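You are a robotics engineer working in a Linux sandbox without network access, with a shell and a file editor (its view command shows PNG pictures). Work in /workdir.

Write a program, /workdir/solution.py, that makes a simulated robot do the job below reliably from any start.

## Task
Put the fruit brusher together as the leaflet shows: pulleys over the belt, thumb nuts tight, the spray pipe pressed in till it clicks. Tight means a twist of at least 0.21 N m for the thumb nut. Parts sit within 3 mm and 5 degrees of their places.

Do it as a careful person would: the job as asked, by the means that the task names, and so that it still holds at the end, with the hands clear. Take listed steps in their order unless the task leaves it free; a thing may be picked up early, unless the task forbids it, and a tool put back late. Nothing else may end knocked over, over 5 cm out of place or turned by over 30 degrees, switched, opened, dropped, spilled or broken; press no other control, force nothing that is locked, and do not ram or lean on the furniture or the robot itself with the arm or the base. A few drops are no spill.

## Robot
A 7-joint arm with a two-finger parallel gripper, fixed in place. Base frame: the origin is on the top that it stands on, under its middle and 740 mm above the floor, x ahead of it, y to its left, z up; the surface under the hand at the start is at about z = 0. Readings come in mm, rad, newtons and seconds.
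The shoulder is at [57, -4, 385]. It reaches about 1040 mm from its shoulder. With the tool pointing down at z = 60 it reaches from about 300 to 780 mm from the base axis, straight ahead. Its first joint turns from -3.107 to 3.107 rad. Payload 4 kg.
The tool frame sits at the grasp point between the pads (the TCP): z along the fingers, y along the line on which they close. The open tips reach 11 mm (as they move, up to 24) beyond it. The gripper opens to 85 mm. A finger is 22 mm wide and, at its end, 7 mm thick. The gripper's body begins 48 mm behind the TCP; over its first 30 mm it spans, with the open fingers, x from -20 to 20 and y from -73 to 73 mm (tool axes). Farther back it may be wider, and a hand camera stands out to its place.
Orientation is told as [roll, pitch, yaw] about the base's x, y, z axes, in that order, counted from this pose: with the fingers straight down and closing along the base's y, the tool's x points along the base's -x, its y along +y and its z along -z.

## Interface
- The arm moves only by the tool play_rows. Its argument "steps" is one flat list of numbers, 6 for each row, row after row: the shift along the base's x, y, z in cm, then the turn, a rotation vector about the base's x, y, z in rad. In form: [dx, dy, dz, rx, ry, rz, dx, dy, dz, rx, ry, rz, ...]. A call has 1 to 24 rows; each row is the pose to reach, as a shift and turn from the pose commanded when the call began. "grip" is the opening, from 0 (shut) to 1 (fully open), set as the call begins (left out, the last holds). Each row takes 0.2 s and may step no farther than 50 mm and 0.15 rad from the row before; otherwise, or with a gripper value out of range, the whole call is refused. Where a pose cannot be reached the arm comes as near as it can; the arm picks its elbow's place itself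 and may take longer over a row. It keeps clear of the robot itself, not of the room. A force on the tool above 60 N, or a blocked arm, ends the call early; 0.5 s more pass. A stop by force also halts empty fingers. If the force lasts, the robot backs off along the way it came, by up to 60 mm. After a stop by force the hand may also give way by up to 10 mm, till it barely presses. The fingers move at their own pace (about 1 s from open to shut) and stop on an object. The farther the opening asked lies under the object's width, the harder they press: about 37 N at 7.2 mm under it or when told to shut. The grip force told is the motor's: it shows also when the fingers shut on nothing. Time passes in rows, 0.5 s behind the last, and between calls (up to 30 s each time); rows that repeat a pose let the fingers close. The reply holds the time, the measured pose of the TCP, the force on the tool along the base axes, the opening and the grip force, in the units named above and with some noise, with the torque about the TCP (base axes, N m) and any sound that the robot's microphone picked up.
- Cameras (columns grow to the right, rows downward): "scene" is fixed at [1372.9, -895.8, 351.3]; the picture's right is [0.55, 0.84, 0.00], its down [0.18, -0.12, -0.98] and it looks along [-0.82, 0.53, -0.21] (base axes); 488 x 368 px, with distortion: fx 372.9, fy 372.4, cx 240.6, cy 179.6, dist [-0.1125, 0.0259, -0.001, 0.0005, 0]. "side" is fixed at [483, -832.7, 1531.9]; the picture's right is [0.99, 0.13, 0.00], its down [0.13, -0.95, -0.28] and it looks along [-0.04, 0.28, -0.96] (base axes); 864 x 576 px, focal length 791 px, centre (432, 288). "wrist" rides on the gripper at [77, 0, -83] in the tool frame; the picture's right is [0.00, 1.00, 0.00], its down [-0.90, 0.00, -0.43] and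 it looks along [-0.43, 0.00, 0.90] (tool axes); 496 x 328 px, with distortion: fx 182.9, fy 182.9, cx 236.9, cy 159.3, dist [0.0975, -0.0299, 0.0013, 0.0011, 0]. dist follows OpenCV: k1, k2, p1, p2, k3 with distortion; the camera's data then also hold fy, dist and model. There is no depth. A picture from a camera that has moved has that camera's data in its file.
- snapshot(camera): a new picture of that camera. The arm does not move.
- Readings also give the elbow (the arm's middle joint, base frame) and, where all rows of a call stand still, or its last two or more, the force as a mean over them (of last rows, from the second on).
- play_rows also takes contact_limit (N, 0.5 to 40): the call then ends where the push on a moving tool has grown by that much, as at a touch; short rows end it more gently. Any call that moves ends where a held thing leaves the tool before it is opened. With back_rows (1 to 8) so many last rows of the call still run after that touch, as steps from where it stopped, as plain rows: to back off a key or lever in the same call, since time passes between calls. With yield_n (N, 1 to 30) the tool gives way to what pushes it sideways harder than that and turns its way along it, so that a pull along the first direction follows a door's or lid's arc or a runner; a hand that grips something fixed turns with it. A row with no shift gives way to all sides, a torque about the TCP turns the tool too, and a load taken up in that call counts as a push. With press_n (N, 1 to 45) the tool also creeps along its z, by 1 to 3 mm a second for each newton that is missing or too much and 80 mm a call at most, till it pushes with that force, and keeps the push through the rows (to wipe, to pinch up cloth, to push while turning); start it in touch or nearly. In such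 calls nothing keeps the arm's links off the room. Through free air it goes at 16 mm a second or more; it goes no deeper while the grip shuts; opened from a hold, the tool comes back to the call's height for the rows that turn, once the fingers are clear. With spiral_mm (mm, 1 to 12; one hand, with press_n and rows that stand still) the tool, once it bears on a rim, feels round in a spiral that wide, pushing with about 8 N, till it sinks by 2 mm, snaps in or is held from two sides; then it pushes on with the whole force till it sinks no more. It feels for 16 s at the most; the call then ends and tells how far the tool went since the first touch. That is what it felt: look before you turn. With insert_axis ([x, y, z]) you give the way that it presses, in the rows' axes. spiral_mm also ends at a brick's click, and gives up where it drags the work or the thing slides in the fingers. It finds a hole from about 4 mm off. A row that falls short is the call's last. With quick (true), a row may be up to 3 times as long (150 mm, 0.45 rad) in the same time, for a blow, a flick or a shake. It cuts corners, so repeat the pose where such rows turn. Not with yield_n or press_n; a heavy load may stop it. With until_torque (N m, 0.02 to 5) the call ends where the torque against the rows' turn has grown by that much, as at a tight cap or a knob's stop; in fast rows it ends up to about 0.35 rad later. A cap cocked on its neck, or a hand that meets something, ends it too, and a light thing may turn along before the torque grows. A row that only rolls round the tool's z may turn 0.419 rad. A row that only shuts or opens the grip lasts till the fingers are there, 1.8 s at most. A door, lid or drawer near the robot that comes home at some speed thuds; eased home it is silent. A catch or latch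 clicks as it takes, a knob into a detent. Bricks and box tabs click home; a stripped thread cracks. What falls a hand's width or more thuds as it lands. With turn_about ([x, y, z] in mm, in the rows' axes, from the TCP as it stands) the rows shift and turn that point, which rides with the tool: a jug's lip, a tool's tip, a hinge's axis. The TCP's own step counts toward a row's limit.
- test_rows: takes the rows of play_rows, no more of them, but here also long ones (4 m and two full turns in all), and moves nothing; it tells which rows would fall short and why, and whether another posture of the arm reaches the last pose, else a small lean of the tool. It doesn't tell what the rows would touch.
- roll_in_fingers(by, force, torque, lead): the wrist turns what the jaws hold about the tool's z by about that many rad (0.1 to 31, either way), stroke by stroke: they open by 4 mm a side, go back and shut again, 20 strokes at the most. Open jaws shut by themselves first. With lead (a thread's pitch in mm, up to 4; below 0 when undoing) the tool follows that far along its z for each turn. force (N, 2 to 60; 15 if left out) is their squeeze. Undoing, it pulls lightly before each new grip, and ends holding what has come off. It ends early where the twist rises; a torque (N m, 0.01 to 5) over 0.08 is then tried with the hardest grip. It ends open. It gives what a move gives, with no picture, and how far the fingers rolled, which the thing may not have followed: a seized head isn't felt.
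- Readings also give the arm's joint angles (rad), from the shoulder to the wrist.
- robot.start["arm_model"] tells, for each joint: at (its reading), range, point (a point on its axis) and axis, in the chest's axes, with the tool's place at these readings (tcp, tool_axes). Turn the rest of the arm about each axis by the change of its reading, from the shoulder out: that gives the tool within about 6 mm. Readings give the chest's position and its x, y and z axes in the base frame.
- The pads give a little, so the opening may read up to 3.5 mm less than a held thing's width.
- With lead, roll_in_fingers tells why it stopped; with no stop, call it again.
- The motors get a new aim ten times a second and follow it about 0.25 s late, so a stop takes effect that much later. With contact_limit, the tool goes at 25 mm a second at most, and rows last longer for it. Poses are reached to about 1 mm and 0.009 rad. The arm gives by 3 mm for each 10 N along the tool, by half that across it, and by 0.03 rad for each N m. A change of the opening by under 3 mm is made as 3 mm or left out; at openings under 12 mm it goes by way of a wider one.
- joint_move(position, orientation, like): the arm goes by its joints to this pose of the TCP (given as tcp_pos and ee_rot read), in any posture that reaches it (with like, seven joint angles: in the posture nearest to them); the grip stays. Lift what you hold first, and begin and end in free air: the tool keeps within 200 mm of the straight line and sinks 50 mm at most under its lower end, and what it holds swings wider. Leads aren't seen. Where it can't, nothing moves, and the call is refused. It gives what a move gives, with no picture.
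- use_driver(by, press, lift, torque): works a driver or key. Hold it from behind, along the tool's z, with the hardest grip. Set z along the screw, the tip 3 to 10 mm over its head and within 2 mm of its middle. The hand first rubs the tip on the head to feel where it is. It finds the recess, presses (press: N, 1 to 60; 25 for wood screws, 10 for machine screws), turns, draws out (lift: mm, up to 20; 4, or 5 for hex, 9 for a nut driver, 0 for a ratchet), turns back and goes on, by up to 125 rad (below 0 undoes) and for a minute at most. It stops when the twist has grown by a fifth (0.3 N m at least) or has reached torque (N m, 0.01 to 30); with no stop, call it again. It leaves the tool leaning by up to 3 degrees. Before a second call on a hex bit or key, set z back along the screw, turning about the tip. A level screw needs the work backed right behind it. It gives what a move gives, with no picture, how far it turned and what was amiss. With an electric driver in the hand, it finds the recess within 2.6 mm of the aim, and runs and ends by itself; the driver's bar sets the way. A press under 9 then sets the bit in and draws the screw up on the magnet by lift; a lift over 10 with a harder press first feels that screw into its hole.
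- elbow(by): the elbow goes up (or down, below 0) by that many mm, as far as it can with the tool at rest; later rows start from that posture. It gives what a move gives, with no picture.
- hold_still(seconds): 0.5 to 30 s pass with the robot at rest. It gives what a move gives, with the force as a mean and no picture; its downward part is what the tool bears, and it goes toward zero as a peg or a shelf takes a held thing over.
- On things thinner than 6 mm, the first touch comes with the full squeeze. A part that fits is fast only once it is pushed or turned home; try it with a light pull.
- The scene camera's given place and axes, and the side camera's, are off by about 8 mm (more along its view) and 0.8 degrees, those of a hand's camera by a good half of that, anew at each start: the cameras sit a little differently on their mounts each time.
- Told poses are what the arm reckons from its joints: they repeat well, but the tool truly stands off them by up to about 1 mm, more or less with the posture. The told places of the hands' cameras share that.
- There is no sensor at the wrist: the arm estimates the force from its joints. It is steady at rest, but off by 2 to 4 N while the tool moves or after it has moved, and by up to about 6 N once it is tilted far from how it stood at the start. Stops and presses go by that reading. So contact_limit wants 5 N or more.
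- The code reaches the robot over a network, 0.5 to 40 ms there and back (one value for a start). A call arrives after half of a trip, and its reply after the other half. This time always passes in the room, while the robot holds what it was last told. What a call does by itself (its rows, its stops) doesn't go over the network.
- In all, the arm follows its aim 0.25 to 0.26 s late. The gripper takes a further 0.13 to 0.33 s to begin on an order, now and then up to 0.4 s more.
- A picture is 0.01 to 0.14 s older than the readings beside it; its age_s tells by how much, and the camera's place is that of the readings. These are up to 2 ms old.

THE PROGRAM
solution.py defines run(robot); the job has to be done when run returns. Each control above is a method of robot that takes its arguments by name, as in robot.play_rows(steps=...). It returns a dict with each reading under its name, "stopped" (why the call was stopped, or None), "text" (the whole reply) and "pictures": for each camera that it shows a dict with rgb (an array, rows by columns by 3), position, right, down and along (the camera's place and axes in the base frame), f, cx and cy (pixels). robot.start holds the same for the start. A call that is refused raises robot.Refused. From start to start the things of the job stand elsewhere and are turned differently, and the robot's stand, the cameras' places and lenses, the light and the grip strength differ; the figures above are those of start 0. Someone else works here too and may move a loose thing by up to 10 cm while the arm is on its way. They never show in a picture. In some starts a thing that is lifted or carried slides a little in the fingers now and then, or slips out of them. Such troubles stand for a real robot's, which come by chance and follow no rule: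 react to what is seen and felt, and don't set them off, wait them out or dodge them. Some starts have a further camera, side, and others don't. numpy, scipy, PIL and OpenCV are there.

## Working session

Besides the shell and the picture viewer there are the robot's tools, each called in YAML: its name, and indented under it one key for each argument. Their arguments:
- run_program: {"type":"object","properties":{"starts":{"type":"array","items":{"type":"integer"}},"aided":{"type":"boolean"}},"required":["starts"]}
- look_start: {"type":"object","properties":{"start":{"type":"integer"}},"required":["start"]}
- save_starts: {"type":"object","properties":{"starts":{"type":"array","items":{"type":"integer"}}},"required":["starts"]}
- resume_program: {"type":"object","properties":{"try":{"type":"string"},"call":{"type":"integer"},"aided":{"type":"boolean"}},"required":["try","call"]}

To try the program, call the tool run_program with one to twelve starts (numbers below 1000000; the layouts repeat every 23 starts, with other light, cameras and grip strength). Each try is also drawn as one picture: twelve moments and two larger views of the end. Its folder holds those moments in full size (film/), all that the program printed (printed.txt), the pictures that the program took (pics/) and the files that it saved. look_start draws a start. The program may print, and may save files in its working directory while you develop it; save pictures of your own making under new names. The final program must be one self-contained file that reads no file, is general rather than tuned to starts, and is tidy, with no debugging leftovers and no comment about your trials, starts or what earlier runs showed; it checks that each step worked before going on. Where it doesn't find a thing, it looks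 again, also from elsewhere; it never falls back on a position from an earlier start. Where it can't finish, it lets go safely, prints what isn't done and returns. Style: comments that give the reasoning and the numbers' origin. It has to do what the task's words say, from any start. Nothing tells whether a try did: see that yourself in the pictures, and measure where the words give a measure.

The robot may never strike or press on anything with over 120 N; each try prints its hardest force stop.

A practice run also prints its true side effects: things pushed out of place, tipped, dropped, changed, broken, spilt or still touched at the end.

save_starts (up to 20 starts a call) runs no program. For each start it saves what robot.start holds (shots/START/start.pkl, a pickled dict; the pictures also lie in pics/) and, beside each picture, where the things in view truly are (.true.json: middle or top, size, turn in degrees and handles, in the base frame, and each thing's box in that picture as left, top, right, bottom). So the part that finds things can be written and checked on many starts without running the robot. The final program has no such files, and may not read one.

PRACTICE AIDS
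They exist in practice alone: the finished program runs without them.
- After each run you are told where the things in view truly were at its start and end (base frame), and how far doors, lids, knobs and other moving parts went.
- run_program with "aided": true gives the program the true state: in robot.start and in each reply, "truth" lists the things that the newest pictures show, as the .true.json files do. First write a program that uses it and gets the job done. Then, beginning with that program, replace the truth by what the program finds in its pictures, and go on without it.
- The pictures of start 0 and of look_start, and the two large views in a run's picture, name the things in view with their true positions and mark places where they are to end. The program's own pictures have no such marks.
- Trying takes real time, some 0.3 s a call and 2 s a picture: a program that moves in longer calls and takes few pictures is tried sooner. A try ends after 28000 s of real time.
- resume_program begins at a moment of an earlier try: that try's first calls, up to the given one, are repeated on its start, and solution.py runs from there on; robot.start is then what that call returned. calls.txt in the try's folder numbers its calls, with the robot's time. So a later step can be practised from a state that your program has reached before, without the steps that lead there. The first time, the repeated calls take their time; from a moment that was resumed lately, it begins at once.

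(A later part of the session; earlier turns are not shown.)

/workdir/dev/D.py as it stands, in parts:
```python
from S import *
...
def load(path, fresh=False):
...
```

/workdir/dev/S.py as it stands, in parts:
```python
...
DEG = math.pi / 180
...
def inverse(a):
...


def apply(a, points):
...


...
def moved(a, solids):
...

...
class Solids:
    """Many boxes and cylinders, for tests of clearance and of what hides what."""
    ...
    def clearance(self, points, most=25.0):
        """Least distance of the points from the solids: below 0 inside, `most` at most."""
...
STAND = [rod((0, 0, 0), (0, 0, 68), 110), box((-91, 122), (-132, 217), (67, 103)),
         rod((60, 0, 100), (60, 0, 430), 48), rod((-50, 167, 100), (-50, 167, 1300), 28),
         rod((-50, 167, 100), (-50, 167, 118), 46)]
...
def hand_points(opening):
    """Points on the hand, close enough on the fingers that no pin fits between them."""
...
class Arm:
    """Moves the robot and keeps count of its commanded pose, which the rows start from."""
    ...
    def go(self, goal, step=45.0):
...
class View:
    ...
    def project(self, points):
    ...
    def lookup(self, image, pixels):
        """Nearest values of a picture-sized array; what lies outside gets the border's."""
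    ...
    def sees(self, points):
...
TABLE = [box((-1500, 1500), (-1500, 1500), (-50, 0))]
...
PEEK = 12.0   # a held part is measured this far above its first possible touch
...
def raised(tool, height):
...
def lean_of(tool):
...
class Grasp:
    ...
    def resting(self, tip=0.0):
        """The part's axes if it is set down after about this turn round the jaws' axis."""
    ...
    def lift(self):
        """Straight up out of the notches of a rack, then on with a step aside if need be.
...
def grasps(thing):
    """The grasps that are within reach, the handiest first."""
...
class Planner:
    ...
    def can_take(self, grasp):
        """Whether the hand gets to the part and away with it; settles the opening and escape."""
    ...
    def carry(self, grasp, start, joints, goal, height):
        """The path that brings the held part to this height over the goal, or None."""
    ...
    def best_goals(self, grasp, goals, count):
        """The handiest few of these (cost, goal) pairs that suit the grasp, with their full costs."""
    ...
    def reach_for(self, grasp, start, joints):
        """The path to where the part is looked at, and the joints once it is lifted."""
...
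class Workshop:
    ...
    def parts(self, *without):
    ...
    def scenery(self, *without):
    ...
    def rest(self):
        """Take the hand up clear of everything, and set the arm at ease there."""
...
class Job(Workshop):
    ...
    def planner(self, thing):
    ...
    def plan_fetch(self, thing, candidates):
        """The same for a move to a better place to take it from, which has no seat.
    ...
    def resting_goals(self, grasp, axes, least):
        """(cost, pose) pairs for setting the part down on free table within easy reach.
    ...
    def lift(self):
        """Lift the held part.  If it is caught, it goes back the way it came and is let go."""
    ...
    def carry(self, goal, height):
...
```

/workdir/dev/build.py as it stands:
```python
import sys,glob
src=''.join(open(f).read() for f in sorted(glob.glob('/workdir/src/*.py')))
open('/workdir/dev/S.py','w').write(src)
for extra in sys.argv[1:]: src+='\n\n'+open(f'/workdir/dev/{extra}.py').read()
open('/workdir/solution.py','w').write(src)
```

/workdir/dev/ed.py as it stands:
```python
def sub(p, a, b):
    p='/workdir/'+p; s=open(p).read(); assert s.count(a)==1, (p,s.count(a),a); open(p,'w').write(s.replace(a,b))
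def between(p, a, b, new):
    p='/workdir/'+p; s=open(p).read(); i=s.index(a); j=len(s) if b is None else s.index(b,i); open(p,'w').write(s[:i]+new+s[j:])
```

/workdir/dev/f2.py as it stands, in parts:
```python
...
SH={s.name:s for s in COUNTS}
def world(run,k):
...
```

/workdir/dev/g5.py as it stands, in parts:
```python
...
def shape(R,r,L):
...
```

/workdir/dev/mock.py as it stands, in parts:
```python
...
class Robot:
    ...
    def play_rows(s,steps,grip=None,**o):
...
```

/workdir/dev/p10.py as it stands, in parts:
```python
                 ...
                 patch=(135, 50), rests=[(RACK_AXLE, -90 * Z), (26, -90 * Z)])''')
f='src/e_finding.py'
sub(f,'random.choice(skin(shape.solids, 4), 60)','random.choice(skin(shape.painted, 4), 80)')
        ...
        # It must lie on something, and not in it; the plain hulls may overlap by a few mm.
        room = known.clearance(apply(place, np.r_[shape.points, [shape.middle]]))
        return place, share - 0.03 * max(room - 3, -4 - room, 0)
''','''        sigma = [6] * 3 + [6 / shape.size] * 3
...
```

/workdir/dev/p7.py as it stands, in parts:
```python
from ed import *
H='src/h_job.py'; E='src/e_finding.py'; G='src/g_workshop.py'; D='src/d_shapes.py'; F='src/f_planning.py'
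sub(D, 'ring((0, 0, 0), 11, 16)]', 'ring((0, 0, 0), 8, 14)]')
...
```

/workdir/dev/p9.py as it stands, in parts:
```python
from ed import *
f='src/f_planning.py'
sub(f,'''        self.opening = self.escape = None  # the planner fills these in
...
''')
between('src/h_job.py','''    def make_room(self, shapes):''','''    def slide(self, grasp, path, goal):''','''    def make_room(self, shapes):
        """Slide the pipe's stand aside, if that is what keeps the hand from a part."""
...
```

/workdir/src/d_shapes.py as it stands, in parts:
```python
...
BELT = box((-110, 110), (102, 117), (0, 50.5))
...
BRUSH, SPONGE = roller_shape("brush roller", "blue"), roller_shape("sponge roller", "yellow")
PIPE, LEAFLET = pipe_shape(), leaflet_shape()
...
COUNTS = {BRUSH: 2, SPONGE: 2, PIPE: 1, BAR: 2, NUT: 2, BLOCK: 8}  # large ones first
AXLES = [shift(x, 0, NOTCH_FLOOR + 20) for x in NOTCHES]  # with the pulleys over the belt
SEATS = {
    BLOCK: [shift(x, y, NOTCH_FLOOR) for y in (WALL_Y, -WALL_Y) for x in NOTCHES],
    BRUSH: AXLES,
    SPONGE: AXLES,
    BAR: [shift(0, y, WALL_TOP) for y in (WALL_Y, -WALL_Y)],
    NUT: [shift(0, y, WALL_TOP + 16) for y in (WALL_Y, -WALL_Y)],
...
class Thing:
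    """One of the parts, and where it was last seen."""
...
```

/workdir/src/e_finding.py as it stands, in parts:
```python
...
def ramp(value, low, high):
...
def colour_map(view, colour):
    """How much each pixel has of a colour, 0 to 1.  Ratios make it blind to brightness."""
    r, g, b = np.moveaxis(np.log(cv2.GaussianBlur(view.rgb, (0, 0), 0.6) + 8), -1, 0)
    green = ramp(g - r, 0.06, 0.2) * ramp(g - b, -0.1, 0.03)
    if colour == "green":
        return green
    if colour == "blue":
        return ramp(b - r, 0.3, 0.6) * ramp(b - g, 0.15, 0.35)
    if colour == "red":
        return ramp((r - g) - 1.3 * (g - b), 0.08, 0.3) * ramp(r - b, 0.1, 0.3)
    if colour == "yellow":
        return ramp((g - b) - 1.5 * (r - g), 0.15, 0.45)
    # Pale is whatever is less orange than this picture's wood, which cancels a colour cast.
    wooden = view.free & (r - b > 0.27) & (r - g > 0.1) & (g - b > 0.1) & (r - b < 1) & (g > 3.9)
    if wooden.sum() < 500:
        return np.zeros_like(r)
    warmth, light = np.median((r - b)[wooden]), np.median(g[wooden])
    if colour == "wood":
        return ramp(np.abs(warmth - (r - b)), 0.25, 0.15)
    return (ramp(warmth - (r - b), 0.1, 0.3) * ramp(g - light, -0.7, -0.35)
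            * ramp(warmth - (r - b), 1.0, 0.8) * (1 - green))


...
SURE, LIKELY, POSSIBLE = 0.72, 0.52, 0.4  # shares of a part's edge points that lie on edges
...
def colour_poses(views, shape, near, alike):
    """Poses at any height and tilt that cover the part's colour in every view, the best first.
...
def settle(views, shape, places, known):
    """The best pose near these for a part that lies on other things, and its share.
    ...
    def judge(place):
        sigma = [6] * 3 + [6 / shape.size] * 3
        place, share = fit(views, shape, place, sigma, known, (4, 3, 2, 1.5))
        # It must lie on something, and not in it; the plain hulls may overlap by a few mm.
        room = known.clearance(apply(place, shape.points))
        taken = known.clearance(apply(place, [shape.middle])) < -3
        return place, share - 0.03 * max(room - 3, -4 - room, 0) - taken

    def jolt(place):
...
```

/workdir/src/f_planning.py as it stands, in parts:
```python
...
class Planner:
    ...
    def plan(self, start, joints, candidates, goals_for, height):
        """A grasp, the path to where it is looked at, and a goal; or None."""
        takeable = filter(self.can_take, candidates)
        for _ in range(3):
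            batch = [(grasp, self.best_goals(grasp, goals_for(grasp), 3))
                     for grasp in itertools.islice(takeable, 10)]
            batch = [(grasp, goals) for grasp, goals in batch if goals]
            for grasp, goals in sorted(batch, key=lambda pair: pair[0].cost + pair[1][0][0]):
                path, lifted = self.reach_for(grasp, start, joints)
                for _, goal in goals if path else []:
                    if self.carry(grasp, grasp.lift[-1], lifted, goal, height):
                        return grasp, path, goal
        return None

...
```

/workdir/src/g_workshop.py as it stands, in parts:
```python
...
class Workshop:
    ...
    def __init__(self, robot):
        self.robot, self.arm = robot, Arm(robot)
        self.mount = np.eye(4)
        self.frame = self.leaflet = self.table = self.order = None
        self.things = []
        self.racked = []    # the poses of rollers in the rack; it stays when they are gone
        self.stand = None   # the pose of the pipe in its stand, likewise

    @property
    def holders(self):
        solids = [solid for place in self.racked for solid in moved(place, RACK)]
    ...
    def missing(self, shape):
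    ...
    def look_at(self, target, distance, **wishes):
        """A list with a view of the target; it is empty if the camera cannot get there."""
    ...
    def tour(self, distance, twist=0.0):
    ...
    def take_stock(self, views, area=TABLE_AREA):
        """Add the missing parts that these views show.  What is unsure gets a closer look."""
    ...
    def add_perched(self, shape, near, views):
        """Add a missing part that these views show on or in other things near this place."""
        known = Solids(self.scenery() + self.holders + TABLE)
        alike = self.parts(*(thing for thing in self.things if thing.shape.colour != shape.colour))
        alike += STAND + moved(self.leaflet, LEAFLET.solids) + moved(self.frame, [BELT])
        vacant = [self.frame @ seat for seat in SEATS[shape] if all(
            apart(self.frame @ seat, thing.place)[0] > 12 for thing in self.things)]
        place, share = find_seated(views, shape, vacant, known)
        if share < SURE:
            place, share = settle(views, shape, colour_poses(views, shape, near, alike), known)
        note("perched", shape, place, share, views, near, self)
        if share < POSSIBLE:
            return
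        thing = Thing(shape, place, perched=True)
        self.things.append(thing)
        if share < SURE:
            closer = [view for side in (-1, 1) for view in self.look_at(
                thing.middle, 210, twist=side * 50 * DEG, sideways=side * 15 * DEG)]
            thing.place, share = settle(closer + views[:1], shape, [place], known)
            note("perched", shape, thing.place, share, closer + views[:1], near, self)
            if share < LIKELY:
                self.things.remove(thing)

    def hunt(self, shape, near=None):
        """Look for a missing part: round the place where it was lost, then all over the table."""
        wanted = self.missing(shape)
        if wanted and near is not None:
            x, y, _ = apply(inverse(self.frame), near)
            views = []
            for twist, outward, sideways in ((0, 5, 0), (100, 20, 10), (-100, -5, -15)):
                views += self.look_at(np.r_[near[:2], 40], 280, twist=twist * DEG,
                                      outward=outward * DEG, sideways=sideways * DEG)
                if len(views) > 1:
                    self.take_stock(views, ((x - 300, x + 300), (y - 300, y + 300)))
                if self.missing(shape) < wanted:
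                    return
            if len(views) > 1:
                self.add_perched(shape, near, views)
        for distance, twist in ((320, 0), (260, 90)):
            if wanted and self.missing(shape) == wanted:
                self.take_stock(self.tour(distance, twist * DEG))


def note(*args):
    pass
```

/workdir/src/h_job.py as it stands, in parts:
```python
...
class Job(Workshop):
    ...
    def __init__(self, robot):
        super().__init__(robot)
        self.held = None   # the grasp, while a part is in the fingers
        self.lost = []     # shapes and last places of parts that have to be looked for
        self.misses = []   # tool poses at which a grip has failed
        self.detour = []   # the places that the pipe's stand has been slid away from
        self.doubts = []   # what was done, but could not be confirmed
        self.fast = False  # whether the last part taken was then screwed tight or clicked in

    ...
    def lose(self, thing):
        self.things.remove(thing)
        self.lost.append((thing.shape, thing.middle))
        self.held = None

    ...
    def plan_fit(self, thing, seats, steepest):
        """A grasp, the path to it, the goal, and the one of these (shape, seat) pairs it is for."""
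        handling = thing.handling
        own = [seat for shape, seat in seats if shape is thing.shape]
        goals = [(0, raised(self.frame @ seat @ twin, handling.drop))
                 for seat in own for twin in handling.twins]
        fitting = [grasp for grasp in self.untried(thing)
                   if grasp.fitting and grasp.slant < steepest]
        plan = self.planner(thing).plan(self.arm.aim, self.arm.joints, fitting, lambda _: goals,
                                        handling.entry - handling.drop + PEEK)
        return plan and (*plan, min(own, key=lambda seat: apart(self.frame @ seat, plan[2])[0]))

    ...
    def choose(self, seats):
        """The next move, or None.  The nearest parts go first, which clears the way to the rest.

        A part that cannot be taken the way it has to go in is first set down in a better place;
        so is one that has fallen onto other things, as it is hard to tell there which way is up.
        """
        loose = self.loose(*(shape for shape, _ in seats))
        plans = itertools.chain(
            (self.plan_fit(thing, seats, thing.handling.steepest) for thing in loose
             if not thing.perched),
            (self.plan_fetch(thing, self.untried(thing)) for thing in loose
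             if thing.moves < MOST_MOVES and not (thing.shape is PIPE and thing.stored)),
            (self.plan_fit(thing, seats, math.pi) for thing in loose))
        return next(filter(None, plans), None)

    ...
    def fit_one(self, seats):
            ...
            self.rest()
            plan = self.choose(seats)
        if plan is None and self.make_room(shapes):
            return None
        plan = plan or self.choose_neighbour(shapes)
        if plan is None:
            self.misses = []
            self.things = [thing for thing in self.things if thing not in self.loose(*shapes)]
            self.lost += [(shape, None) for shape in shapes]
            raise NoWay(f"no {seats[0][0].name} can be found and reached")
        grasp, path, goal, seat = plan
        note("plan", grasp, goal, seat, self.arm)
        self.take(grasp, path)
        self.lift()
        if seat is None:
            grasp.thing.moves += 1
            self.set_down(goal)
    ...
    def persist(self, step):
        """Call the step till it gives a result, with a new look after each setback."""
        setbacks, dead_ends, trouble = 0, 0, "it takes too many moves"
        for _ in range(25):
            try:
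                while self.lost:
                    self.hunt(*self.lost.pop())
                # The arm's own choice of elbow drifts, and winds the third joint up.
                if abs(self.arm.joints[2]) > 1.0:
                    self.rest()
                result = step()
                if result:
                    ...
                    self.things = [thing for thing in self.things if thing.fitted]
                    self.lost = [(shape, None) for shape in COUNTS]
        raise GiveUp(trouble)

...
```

View /workdir/v/a.png

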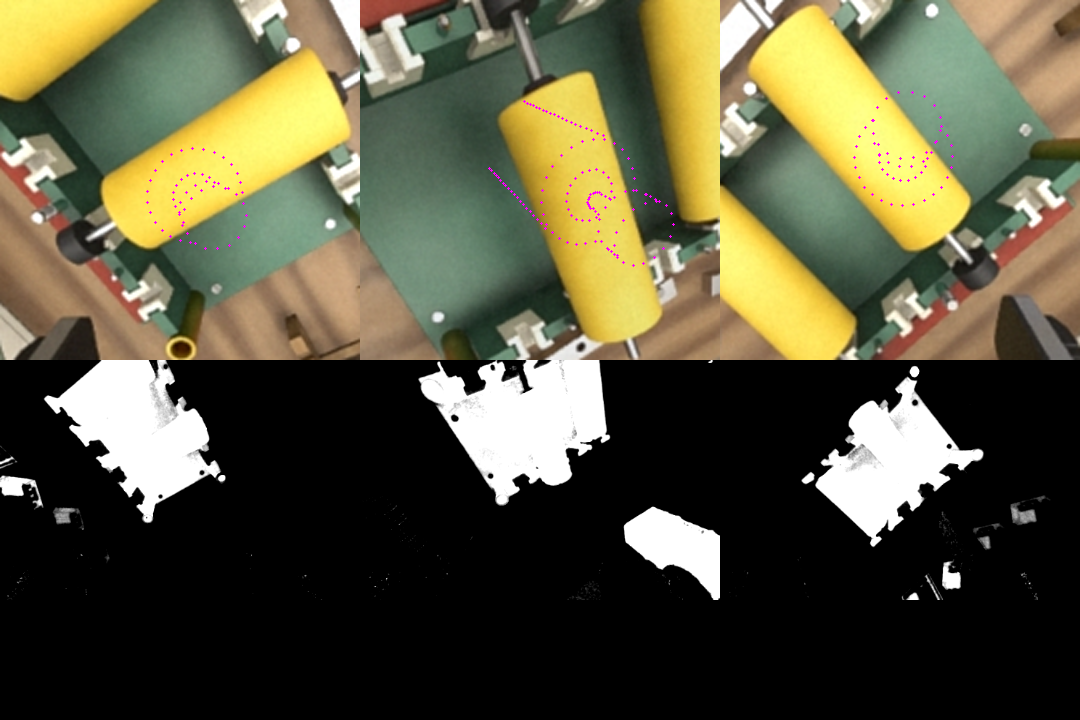

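```bash
cd /workdir/dev; cat > p11.py <<'E'
from ed import *
f='src/e_finding.py'
sub(f,'ramp((g - b) - 1.5 * (r - g), 0.15, 0.45)','ramp((g - b) - 1.5 * (r - g), 0.15, 0.45) * ramp(r - b, 0.4, 0.7)')
sub(f,'''        taken = known.clearance(apply(place, [shape.middle])) < -3
        return place, share - 0.03 * max(room - 3, -4 - room, 0) - taken
''','''        return place, share - 0.03 * max(room - 3, -4 - room, 0)
''')
sub(f,'known.clearance(apply(place, shape.points))\n','known.clearance(apply(place, np.r_[shape.points, [shape.middle]]))\n')
sub('src/g_workshop.py','''        if share < POSSIBLE:
            return
        thing = Thing(shape, place, perched=True)
''','''        thing = Thing(shape, place, perched=True)
        # With the part out of sight, the best fit may be one of its kind that is known already.
        if share < POSSIBLE or any(np.linalg.norm(other.middle - thing.middle) < 12
                                   for other in self.things):
            return
''')
E
python p11.py; python build.py; python f2.py 020_303:0 020_306:0 020_302:1 020_321:0; python - <<'E'
from D import *
import glob
# warmth of sponge and frame pixels over many runs
for run in sorted(glob.glob('/workdir/runs/018_*'))+sorted(glob.glob('/workdir/runs/020_*')):
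    try: r=load(run)
    except Exception as e: print('x',end=''); continue
    a=[];b=[]
    for v in r['V'][:20]:
        l=np.log(v.rgb+8); w=l[...,0]-l[...,2]
        for n,p in r['world']:
            if n.startswith('sponge'):
                pts=p[:3,3]+np.array([p[:3,1]*k for k in (-40,0,40)])+[0,0,10]
                if v.sees(pts).all() and np.linalg.norm(v.eye-pts[0])<450: a+=list(v.lookup(w,v.project(pts)))
        pts=apply(r['frame'],[(0,0,6),(60,20,6),(-60,-20,6)])
        if v.sees(pts).all(): b+=list(v.lookup(w,v.project(pts)))
    print(np.percentile(a,[20,50]).round(2),np.percentile(b,[50,90]).round(2),end='; ')
E
```

```text
020_303:0 sponge roller 0.83 [123.4  24.3  52.1] [-0.78  0.43  0.45] 9
020_306:0 sponge roller 0.88 [-28.2 -24.1  95.7] [ 0.02  1.   -0.07] 9
020_302:1 sponge roller 0.9 [-40.2   0.   78.8] [ 0.02  1.   -0.  ] 8
020_321:0 sponge roller 0.25 [77.1 24.9 34. ] [0.09 0.98 0.15] 9
[0.93 1.06] [-0.03  0.01]; [0.66 0.78] [-0.09 -0.07]; [0.81 0.91] [-0.07 -0.03]; [0.85 0.95] [-0.04 -0.02]; [1.22 1.23] [-0.11 -0.08]; [1.08 1.19] [-0.05 -0.01]; [1.17 1.23] [-0.08 -0.06]; [0.89 1.  ] [0.01 0.04]; [1.15 1.19] [-0.16 -0.12]; [1.12 1.17] [-0.13 -0.11]; [0.89 0.97] [-0.14 -0.11]; [1.04 1.08] [-0.23 -0.2 ]; [0.73 0.78] [0.02 0.04]; [1.16 1.19] [-0.13 -0.11]; [0.71 0.86] [-0.08 -0.05]; [0.94 1.04] [-0.07 -0.04]; [1.17 1.21] [-0.09 -0.06]; [1.11 1.15] [-0.18 -0.16]; [1.1  1.18] [-0.13 -0.1 ]; [0.34 0.41] [-0.1  -0.06]; 
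```

```bash
cd /workdir/dev; sed -i 's/ramp(r - b, 0.4, 0.7)/ramp(r - b, 0.1, 0.25)/' ../src/e_finding.py; python build.py; python f2.py 020_303:0 020_306:0 020_302:1 020_321:0; cat > f4.py <<'E'
# plan offline for a recorded perched case
from f2 import *
from mock import Robot
for a in sys.argv[1:]:
    run,k=a.split(':'); r,P,j=world(run,int(k)); shape=SH[P['name']]; views=[r['V'][i] for i in P['views']]
    known = Solids(j.scenery() + j.holders + TABLE)
    j.things=[t for t in j.things if not (t.shape is shape and not t.fitted and t.place[2,3]>36 and t.place[2,3]<99)]
    known = Solids(j.scenery() + j.holders + TABLE)
    alike = j.parts(*(t for t in j.things if t.shape.colour != shape.colour))+STAND + moved(j.leaflet, LEAFLET.solids) + moved(j.frame, [BELT])
    p,s=settle(views,shape,colour_poses(views,shape,P['near'],alike),known); thing=Thing(shape,p,True); j.things.append(thing)
    j.robot=Robot(r['start']); j.arm=Arm(j.robot); j.misses=[]; j.arm.go(raised(j.arm.aim,60)); j.rest()
    pl=j.planner(thing); G=grasps(thing); T=[g for g in G if pl.can_take(g)]
    c=[(round(pl.others.clearance(apply(g.tool,hand_points(round(g.width)))),1)) for g in G]
    print(a,round(s,2),len(G),'closed clear',sum(x>=2 for x in c),'takeable',len(T),sorted({round(lean_of(g.tool)/DEG) for g in T}),'part room',pl.scenery.clearance(apply(p,shape.points)))
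    for g in T[:6]:
        path,lifted=pl.reach_for(g,j.arm.aim,j.arm.joints)
        goals=j.resting_goals(g,g.resting(),50); best=pl.best_goals(g,goals,3)
        print('  ',round(lean_of(g.tool)/DEG),g.opening,g.escape,g.deep,bool(path),len(goals),len(best),[bool(pl.carry(g,g.lift[-1],lifted,goal,PEEK)) for _,goal in best if path])
    print('  fetch',bool(j.plan_fetch(thing,G)))
E
python f4.py 020_303:0 020_306:0 020_321:0 020_302:3
```

```text
020_303:0 sponge roller 0.82 [123.4  24.3  52.2] [-0.78  0.43  0.45] 9
020_306:0 sponge roller 0.88 [-28.2 -24.2  95.8] [ 0.02  1.   -0.08] 9
020_302:1 sponge roller 0.9 [-40.2   0.1  78.9] [ 0.02  1.   -0.  ] 8
020_321:0 sponge roller 0.12 [92.  42.8 21.2] [-0.67  0.74  0.03] 8
020_303:0 0.82 712 closed clear 336 takeable 238 [0, 10, 15, 18, 20, 25, 30, 31, 33, 36, 40, 41, 42, 50, 52, 60] part room -0.34054406315049235
   0 70 [0. 0. 0.] False True 137 3 [True, True, True]
   10 72 [0. 0. 0.] False True 137 3 [True, True, True]
   10 72 [0. 0. 0.] False True 137 3 [True, True, True]
   15 70 [0. 0. 0.] False True 137 3 [True, True, True]
   15 70 [0. 0. 0.] False True 137 3 [True, True, True]
   18 72 [0. 0. 0.] False True 137 3 [True, True, True]
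  fetch True
020_306:0 0.88 646 closed clear 604 takeable 520 [0, 10, 15, 18, 20, 25, 30, 31, 33, 36, 40, 41, 42, 48, 50, 52, 56, 60, 61, 64] part room -1.2778238043176309
   0 70 [0. 0. 0.] False True 28 3 [True, True, True]
   10 70 [0. 0. 0.] False True 28 3 [True, True, True]
   10 70 [0. 0. 0.] False True 28 3 [True, True, True]
   15 70 [0. 0. 0.] False True 28 3 [True, True, True]
   15 70 [0. 0. 0.] False True 28 3 [True, True, True]
   18 70 [0. 0. 0.] False True 28 3 [True, True, True]
  fetch True
020_321:0 0.12 744 closed clear 16 takeable 14 [10, 15, 18, 30, 31] part room -7.370835498437882
   18 70 [ 4.52 84.88 -0.  ] True True 215 3 [True, True, True]
   10 65 [ 4.52 84.88 -0.  ] True True 215 3 [True, True, True]
   15 60 [ 4.52 84.88  0.  ] True True 215 3 [True, True, True]
   18 70 [ 4.52 84.88 -0.  ] True True 215 3 [True, True, True]
   31 70 [ 4.52 84.88 -0.  ] True True 215 3 [True, True, True]
   18 70 [ 4.52 84.88 -0.  ] True True 215 3 [True, True, True]
  fetch True
020_302:3 0.69 524 closed clear 151 takeable 138 [0, 10, 15, 18, 20, 25, 30, 31, 33, 36, 40, 41, 42, 45, 46, 48, 50, 52, 60, 61] part room 4.640195324621513
   33 30 [0. 0. 0.] False True 334 0 []
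   33 30 [0. 0. 0.] False True 334 0 []
   0 29 [0. 0. 0.] False True 334 1 [False]
   10 30 [0. 0. 0.] False True 334 1 [False]
   30 46 [0. 0. 0.] False True 334 1 [False]
   20 30 [0. 0. 0.] False True 334 0 []
  fetch True
```

```bash
cd /workdir/dev; cat > f4.py <<'E'
# plan offline for a recorded perched case, with the pose that the run found
from f2 import *
from mock import Robot
for a in sys.argv[1:]:
    run,k=a.split(':'); r,P,j=world(run,int(k)); shape=SH[P['name']]
    p=[n[3] for n in r['notes'] if n[0]=='perched' and n[1]==P['views'][0]][-1]
    j.things=[t for t in j.things if not (t.shape is shape and not t.fitted and t.place[2,3]>36 and t.place[2,3]<99)]
    thing=Thing(shape,p,True); j.things.append(thing)
    if '321' in run:
        for t,k in zip([t for t in j.things if t.shape is BRUSH],(0,1)): t.place=j.frame@AXLES[k]; t.fitted=True
    j.robot=Robot(r['start']); j.arm=Arm(j.robot); j.misses=[]; j.arm.go(raised(j.arm.aim,60)); j.rest()
    pl=j.planner(thing); G=grasps(thing); T=[g for g in G if pl.can_take(g)]
    c=[(round(pl.others.clearance(apply(g.tool,hand_points(round(g.width)))),1)) for g in G]
    print(a,len(G),'closed clear',sum(x>=2 for x in c),'takeable',len(T),sorted({round(lean_of(g.tool)/DEG) for g in T}),'part room',pl.scenery.clearance(apply(p,shape.points)))
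    out=[]
    for g in T[:100]:
        path,lifted=pl.reach_for(g,j.arm.aim,j.arm.joints)
        goals=j.resting_goals(g,g.resting(),50); best=pl.best_goals(g,goals,3)
        out.append(f"{lean_of(g.tool)/DEG:.0f}:{int(bool(path))}{len(best)}{sum(bool(pl.carry(g,g.lift[-1],lifted,goal,PEEK)) for _,goal in best if path)}")
    print(*out)
E
python f4.py 020_321:0 020_302:4
```

```text
020_321:0 654 closed clear 192 takeable 154 [30, 33, 40, 41, 42, 48, 50, 52, 56, 60, 61, 64] part room -6.731642159123958
30:133 30:133 30:133 40:100 33:133 33:133 42:100 42:100 30:133 30:133 40:100 33:133 33:133 42:100 40:100 42:100 30:133 48:100 42:100 48:000 42:100 30:133 50:100 30:133 40:100 48:000 40:100 40:100 42:100 52:100 52:000 33:133 33:133 33:133 33:133 42:100 42:100 42:100 30:133 42:100 42:100 48:100 50:100 30:133 48:100 52:000 48:000 40:100 33:133 40:100 33:133 33:133 42:100 50:100 52:100 42:100 33:133 56:100 48:000 42:100 40:100 40:100 52:100 52:000 42:100 41:133 48:100 48:100 42:100 48:000 42:100 42:100 48:100 42:100 48:100 50:100 52:000 40:100 50:100 50:100 40:100 48:100 48:000 42:100 52:100 52:100 52:100 56:100 42:100 52:000 56:100 61:100 42:100 41:133 48:100 42:100 50:100 50:100 48:100 48:100
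020_302:4 524 closed clear 156 takeable 140 [0, 10, 15, 18, 20, 25, 30, 31, 33, 36, 40, 41, 42, 45, 46, 48, 50, 52, 60, 61] part room 5.2959205339008895
33:100 33:100 0:110 10:110 20:100 30:110 0:110 31:110 31:110 10:110 30:100 36:110 36:110 30:110 20:130 30:110 31:110 31:110 36:110 36:110 41:100 30:100 30:110 40:100 15:110 18:110 18:110 40:110 41:100 41:110 25:110 25:110 41:110 52:100 15:110 40:100 18:110 18:110 40:110 25:110 25:110 33:110 33:100 52:100 46:110 46:110 45:110 45:110 48:110 46:110 46:110 33:110 33:100 42:110 42:100 15:110 18:110 48:110 48:110 18:110 50:100 48:110 48:110 25:110 42:110 42:100 25:110 0:110 50:100 15:110 18:110 10:110 33:100 18:110 25:110 20:100 33:110 25:110 0:110 10:110 42:100 33:100 30:110 30:100 20:131 33:110 42:110 52:100 42:100 30:110 30:100 40:110 40:100 52:110 42:110 40:110 40:100 52:100 60:100 52:110
```

```bash
cd /workdir/dev; cat > p12.py <<'E'
from ed import *
f='src/g_workshop.py'
sub(f,'''        self.stand = None   # the pose of the pipe in its stand, likewise
''','''        self.stand = None   # the pose of the pipe in its stand, likewise
        self.lost_at = {}   # for each shape, where such a part last went missing
        self.spins = itertools.cycle((0, 45, -45))  # so that each hunt looks from other sides
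''')
between(f,'    def hunt(self, shape, near=None):','def note(','''    def hunt(self, shape):
        """Look for the missing parts of a shape: where one was lost, then all over the table."""
        near, views = self.lost_at.get(shape), []
        spin = next(self.spins) if self.missing(shape) else 0
        for twist, outward, sideways in ((0, 5, 0), (100, 20, 10), (-100, -5, -15)):
            if near is not None and self.missing(shape):
                views += self.look_at(np.r_[near[:2], 40], 280, twist=(twist + spin) * DEG,
                                      outward=outward * DEG, sideways=sideways * DEG)
                x, y, _ = apply(inverse(self.frame), near)
                if len(views) > 1:
                    self.take_stock(views, ((x - 300, x + 300), (y - 300, y + 300)))
        if len(views) > 1 and self.missing(shape):
            self.add_perched(shape, near, views)
        for distance, twist in ((320, 0), (260, 90)):
            if self.missing(shape):
                self.take_stock(self.tour(distance, (twist + spin) * DEG))

    def forget(self, thing):
        self.things.remove(thing)
        self.lost_at[thing.shape] = thing.middle


''')
f='src/h_job.py'
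sub(f,'# shapes and last places of parts that have to be looked for','# the shapes that have to be looked for')
sub(f,'''        self.things.remove(thing)
        self.lost.append((thing.shape, thing.middle))
''','''        self.forget(thing)
        self.lost.append(thing.shape)
''')
sub(f,'''            self.things.remove(thing)
            self.hunt(shape, thing.middle)
''','''            self.forget(thing)
            self.hunt(shape)
''')
sub(f,'self.lost += [(shape, None) for shape in shapes]','self.lost += shapes')
sub(f,'self.hunt(*self.lost.pop())','self.hunt(self.lost.pop())')
sub(f,'self.lost = [(shape, None) for shape in COUNTS]','self.lost = list(COUNTS)')
sub(f,'''                   if grasp.fitting and grasp.slant < steepest]
''','''                   if grasp.fitting and grasp.slant < steepest]
        if thing.perched:  # a tilted part is best taken with the hand tilted alike
            fitting.sort(key=lambda grasp: grasp.cost + (grasp.slant / 0.5) ** 2)
''')
sub(f,'''        A part that cannot be taken the way it has to go in is first set down in a better place;
        so is one that has fallen onto other things, as it is hard to tell there which way is up.
''','''        A part that cannot be taken the way it has to go in is first set down in a better place;
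        so is one that has fallen onto other things, as it is hard to tell there which way is up.
        Only the pipe leaves no doubt about that.
''')
sub(f,'''             if not thing.perched),''','''             if not thing.perched or thing.shape is PIPE),''')
sub('src/f_planning.py','''        for _ in range(3):
            batch''','''        for _ in range(6 if self.thing.perched else 3):
            batch''')
E
python p12.py; python build.py; cat >> f4.py <<'E'
    for g in (j.choose([(shape,s) for s in SEATS[shape][-1:]]),): print(g and (lean_of(g[0].tool)/DEG,lean_of(g[2]@g[0].grip)/DEG,g[3] is None))
E
sed -i 's/for g in T\[:100\]/for g in T[:0]/' f4.py; python f4.py 020_321:0 020_302:4; grep -o "^L [0-9]*\|The fruit.*\|GIVEUP.*" m2b.txt | paste - - | cut -c1-80
```

```text
020_321:0 654 closed clear 192 takeable 154 [30, 33, 40, 41, 42, 48, 50, 52, 56, 60, 61, 64] part room -6.731642159123958

(30.00000000000018, 30.285721152900052, True)
020_302:4 524 closed clear 156 takeable 140 [0, 10, 15, 18, 20, 25, 30, 31, 33, 36, 40, 41, 42, 45, 46, 48, 50, 52, 60, 61] part room 5.2959205339008895

(51.61919811402042, 22.68586965112021, False)
L 13	The fruit brusher is put toget | sim 806 cpu 24 ease 1 [1.75 1.48 0.68 2.42
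L 16	The fruit brusher is put toget | sim 793 cpu 36 ease 1 [1.04 1.36 0.82 2.38
L 17	The fruit brusher is put toget | sim 819 cpu 58 ease 1 [1.56 1.54 0.71 2.42
L 19	The fruit brusher is put toget | sim 796 cpu 37 ease 1 [1.74 1.57 0.96 2.42
L 3	The fruit brusher is put toget | sim 783 cpu 77 ease 2 [1.25 1.4  1.06 2.43 
L 4	The fruit brusher is put toget | sim 815 cpu 25 ease 1 [1.4  1.39 0.82 2.43 
L 5	The fruit brusher is put toget | sim 791 cpu 35 ease 1 [1.75 1.48 1.   2.42 
L 6	The fruit brusher is put toget | sim 830 cpu 96 ease 2 [2.37 1.69 1.29 2.37 
L 7	The fruit brusher is put toget | sim 826 cpu 33 ease 1 [1.25 1.44 0.77 2.39 
L 8	The fruit brusher is put toget | sim 792 cpu 27 ease 1 [1.29 1.54 1.01 2.41 
L 22	The fruit brusher is put toget | sim 789 cpu 33 ease 1 [1.64 1.47 0.89 2.43
L 9	The fruit brusher is put toget | sim 806 cpu 29 ease 1 [1.73 1.42 0.9  2.42 
```

```bash
cd /workdir/runs; for d in 018_* 020_start319 020_start308; do echo -n "$d: "; awk '/PLAN spray pipe/{f=1} f' $d/log.txt | grep "heard\|inspect\|press" | tail -6 | sed 's/^[0-9]*s c[0-9]* v[0-9]* *//; s/ \+/ /g' | cut -c1-70 | tr '\n' '|' | cut -c1-330; echo; done
```

```text
018_start230: press 21 [ 334. -359.2 170.5] [0.1, 2.5, 19.4]|heard: snap|press 27 [ 333.8 -359.4 166.2] [0.4, 2.4, 22.2]|heard: pop|heard: snap|inspect 0.86 [-0.3 -0.1 1.3 0.6 -0.2 -0.1]|

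018_start231: press 15 [493.5 -19.7 168.7] [-1.3, 1.4, 14.8]|heard: snap|press 21 [493.3 -19.5 168.1] [-3.7, 1.4, 23.2]|inspect 0.93 [-0.3 0.7 2.2 0.4 0.5 -0.3]|

018_start232: press 15 [418.6 -17.9 170.6] [-2.8, 2.6, 13.3]|press 21 [418.9 -17.6 170.1] [-3.4, 3.9, 19.9]|heard: snap|press 27 [417.9 -18.2 167.9] [-4.5, 2.7, 24.3]|inspect 0.85 [-0.4 0.1 1.7 0.4 -0.5 -0.1]|

018_start235: press 15 [412.6 -97. 173.7] [-2.0, -0.8, 13.9]|press 21 [412.6 -97.1 173.7] [-2.5, 0.4, 18.4]|heard: snap|press 27 [411.8 -96.6 172.9] [-5.7, 2.4, 26.0]|inspect 0.73 [ 0.9 0.2 -0.7 0.5 0. -0.1]|

018_start236: heard: snap|press 15 [380. -64.5 171. ] [-2.4, -3.2, 14.2]|inspect 0.89 [ 0.8 0.2 -0.7 0.6 0.1 0.1]|

018_start239: 
018_start244: press 15 [491.9 -21.9 170.7] [-3.2, 1.2, 14.5]|press 21 [492.1 -21.6 170.6] [-4.3, 1.4, 20.8]|heard: snap|press 27 [492.2 -20.5 169.5] [-6.0, 2.0, 26.0]|inspect 0.86 [-1. 0.9 -0. 0.4 0.2 -0. ]|

018_start245: press 15 [494.2 50.1 169.2] [-2.0, -1.6, 14.4]|heard: snap|press 21 [493.2 50.3 168.3] [-5.4, -2.4, 21.6]|inspect 0.91 [-0.8 0.7 1.2 0.4 0.4 -0.2]|

018_start246: press 15 [345.7 -20.1 171.6] [-2.8, 2.9, 13.9]|press 21 [345.8 -19.7 171.5] [-3.6, 3.3, 19.3]|heard: snap|press 27 [345.7 -19.5 170.5] [-4.7, 3.4, 24.9]|inspect 0.82 [ 0.1 -0.2 0.2 0.4 0.2 -0.1]|

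018_start249: press 15 [409.1 -97.4 171.1] [0.3, 1.9, 14.4]|heard: snap|press 21 [408.3 -97. 170.2] [-1.7, 3.2, 18.0]|inspect 0.83 [ 0.1 -0.1 1.1 0.3 0.6 0.2]|

018_start251: press 15 [480.1 -26.3 170.4] [-1.2, -0.1, 15.8]|press 21 [480.3 -26. 170.3] [-2.3, 1.7, 20.3]|heard: snap|press 27 [479.4 -25.9 169.5] [-5.7, 2.0, 26.5]|inspect 0.82 [ 0.4 -0.4 1.3 -0. 0.3 -0. ]|

018_start252: press 21 [356.3 -99.2 113.9] [-0.1, 3.5, 18.4]|press 27 [357.4 -98.4 113.6] [0.4, 5.9, 25.9]|inspect 0.10 [ 0.6 0. -0.2 -0. -0.2 -0.4]|inspect 0.41 [ 0.9 0. -0.2 0. -0.2 -0.4]|inspect 0.23 [-1.7 -0.2 1.7 -0.5 -1.2 0. ]|inspect 0.28 [ 0.4 -0.3 1.4 -0.4 0.3 0.5]|

020_start319: heard: thud|press 15 [ 0.5 -0.1 1.2] [-2.5, -5.6, 15.6]|heard: snap|press 21 [399. -37.8 154.3] [-3.0, -6.0, 20.3]|inspect 0.88 [-0.4 0. 2.3 -0.1 -0. 0. ]|

020_start308: press 15 [1.6 0.8 3.6] [-0.9, -1.4, 13.4]|press 21 [515. 314.8 176.6] [-2.3, -3.7, 20.3]|press 27 [516.2 314.6 176.5] [-1.5, -4.7, 25.8]|heard: snap|press 33 [516.2 314.5 175.2] [-3.1, -6.4, 30.6]|inspect 0.91 [-0.1 0.2 2.4 0.2 0.3 -0.2]|
```

```bash
cd /workdir/runs; tail -12 018_start236/calls.txt | cut -c1-220; tail -8 018_start236/log.txt | cut -c1-150
```

```text
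305 919.0 s play_rows
306 922.0 s play_rows
307 926.2 s play_rows
308 926.2 s snapshot
309 927.3 s play_rows
310 930.1 s play_rows
311 931.5 s play_rows
312 933.1 s play_rows
313 934.8 s play_rows
314 934.9 s snapshot
315 937.1 s play_rows
316 938.2 s joint_move
926s c308 v72   held 0.89 [ 0.1 -0.3 -0.1 -0.1 -0.1  0. ] slid 0.95 [-0.2 -2.1 -1.   0.2 -0.1 -0.1] 
926s c308 v72   frame 0.88 [-0.5 -0.4 -0.4 -0.  -0.1 -0. ]
930s c310 v72   insert 0 [ 0.6 -0.2  2.4] [-0.6, -1.7, 1.0] 
930s c311 v72     heard: snap
932s c311 v72 press 15 [380.  -64.5 171. ] [-2.4, -3.2, 14.2]
935s c314 v73   frame 0.86 [-0.3 -0.5  0.2 -0.  -0.1 -0. ]
935s c314 v73   inspect 0.89 [ 0.8  0.2 -0.7  0.6  0.1  0.1]
937s c316 v73 END The fruit brusher is put together.
```

```bash
cd /workdir; cat > solution.py <<'E'
import numpy as np
from scipy.spatial.transform import Rotation as R
def run(robot):
    def show(tag, r):
        print(tag, np.round(r['tcp_pos'],1), r['wrist_force'], r['grip_width'], [l for l in r['text'].splitlines() if 'heard' in l], (r['stopped'] or '')[:40]); return r
    r = show('start', robot.start)
    for f in (21, 27, 33):
        r = show(f'press {f}', robot.play_rows(steps=[0]*6*8, press_n=f, insert_axis=[0,0,-1]))
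    r = show('ease', robot.play_rows(steps=[0,0,0.3,0,0,0]*3))
    for k in range(14):
        r = show(f'pull {k}', robot.play_rows(steps=[0,0,0.12,0,0,0]*3))
    for f in (10, 14, 18, 22, 27, 33):
        r = show(f'press {f}', robot.play_rows(steps=[0]*6*8, press_n=f, insert_axis=[0,0,-1]))
E
```

```text
(no output)
```

resume_program:
  try: "018_start236"
  call: 311

```text
start 236: the program ran to its end; ended at 968 s after 24 calls; force stops 0; side effects: brusher pipe is still touched; picture: runs/021_start236/film.png
truly, at the start (base frame, mm): bearing block middle [893.0, 312.0, 15.0], turned 138.0 degrees; bearing block middle [708.0, 58.0, 15.0], turned -76.0 degrees; bearing block middle [777.0, 36.0, 15.0], turned -110.0 degrees; bearing block middle [751.0, -9.0, 15.0], turned -159.0 degrees; bearing block middle [638.0, -38.0, 15.0], turned -43.0 degrees; bearing block middle [423.0, 205.0, 15.0], turned -80.0 degrees; bearing block middle [618.0, 131.0, 15.0], turned -114.0 degrees; bearing block middle [607.0, 185.0, 15.0], turned 132.0 degrees; brush roller middle [197.0, -158.0, 33.0], turned 40.0 degrees; brush roller middle [77.0, -258.0, 33.0], turned 40.0 degrees; sponge roller middle [257.0, -107.0, 33.0], turned 40.0 degrees; sponge roller middle [137.0, -208.0, 33.0], turned 40.0 degrees; clamp bar middle [498.0, -174.0, 8.0], turned 44.0 degrees; clamp bar middle [892.0, 140.0, 8.0], turned -127.0 degrees; thumb nut middle [615.0, -167.0, 12.0], turned -1.0 degrees; thumb nut middle [361.0, -229.0, 12.0], turned -60.0 degrees
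truly, at the end (base frame, mm): bearing block middle [491.0, -104.0, 60.0], turned -135.0 degrees; bearing block middle [614.0, 19.0, 60.0], turned 45.0 degrees; bearing block middle [532.0, -63.0, 60.0], turned -135.0 degrees; bearing block middle [572.0, -22.0, 60.0], turned -135.0 degrees; bearing block middle [370.0, 16.0, 60.0], turned 45.0 degrees; bearing block middle [493.0, 139.0, 60.0], turned -135.0 degrees; bearing block middle [452.0, 98.0, 60.0], turned -135.0 degrees; bearing block middle [411.0, 58.0, 60.0], turned -135.0 degrees; brush roller middle [423.0, -37.0, 65.0], turned 46.0 degrees; brush roller middle [463.0, 6.0, 65.0], turned 45.0 degrees; sponge roller middle [546.0, 87.0, 65.0], turned 45.0 degrees; sponge roller middle [504.0, 46.0, 65.0], turned 45.0 degrees; clamp bar middle [431.0, 78.0, 83.0], turned 45.0 degrees; clamp bar middle [551.0, -42.0, 83.0], turned -135.0 degrees; thumb nut middle [431.0, 78.0, 102.0], turned -4.0 degrees; thumb nut middle [552.0, -43.0, 102.0], turned -48.0 degrees
start [379.8 -64.4 170.7] [-2.4, -3.2, 14.2] 12.1 ['heard: snap'] 
press 21 [379.7 -64.4 170.7] [-3.5, -2.4, 21.8] 12.1 [] 
press 27 [379.7 -64.4 170.6] [-4.8, -1.5, 27.1] 11.5 [] 
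press 33 [380.3 -64.2 167.9] [-4.9, 1.0, 31.0] 11.5 [] 
ease [380.3 -64.2 167.8] [-2.7, 1.8, 25.5] 11.5 [] 
pull 0 [380.3 -64.2 167.8] [-1.8, 1.6, 20.0] 11.5 [] 
pull 1 [380.3 -64.2 167.8] [-1.3, 1.5, 17.3] 11.5 [] 
pull 2 [380.3 -64.2 167.8] [-0.7, 1.5, 14.6] 11.5 [] 
pull 3 [380.3 -64.2 167.8] [-0.3, 1.4, 12.0] 11.5 [] 
pull 4 [380.3 -64.2 167.8] [0.2, 1.2, 9.4] 11.5 [] 
pull 5 [380.3 -64.2 167.8] [1.6, 0.9, 3.8] 11.5 [] 
pull 6 [380.3 -64.2 167.9] [2.1, 0.8, 1.1] 11.5 [] 
pull 7 [380.3 -64.2 167.9] [2.7, 0.7, -1.6] 11.5 [] 
pull 8 [380.3 -64.2 167.9] [3.3, 0.4, -4.2] 11.5 [] 
pull 9 [380.3 -64.2 167.9] [3.8, 0.1, -6.8] 11.5 [] 
pull 10 [379.4 -63.6 172.8] [0.5, -2.1, -1.7] 11.5 ['heard: pop'] 
pull 11 [379.6 -64.  173.5] [-0.5, -1.3, -2.1] 11.5 [] 
pull 12 [379.5 -63.8 174.9] [0.3, -2.0, -0.1] 11.5 [] 
pull 13 [379.9 -63.7 175.5] [-1.2, -1.8, -1.4] 11.5 [] 
press 10 [379.6 -64.  168.6] [-0.7, 1.7, 7.8] 11.5 [] 
press 14 [380.4 -64.2 167.7] [0.7, 1.0, 12.1] 11.5 ['heard: snap'] 
press 18 [380.4 -64.2 167.7] [-0.4, 1.5, 17.4] 11.5 [] 
press 22 [380.4 -64.2 167.6] [-1.1, 1.7, 19.8] 11.5 [] 
press 27 [380.4 -64.2 167.6] [-2.8, 1.8, 27.7] 11.5 [] 
press 33 [381.3 -63.9 163.1] [-4.1, 1.3, 29.7] 11.5 []
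```

```bash
cd /workdir/dev; timeout 300 python -u mock.py 0 2 | cut -c1-60,300-500; python build.py rec r_job
```

```text
L 12: be318/0>0 be349/0>0 be436/0>0 be437/0>0 be446/0>0 be59.73 1.61 2.76]
L 14: be579/0>0 be600/26>26 be641/0>0 be646/0>0 be731/13>13  891 cpu 42 ease 5 [2.1  1.71 1.61 2.44 2.41 1.73 2.99]
```

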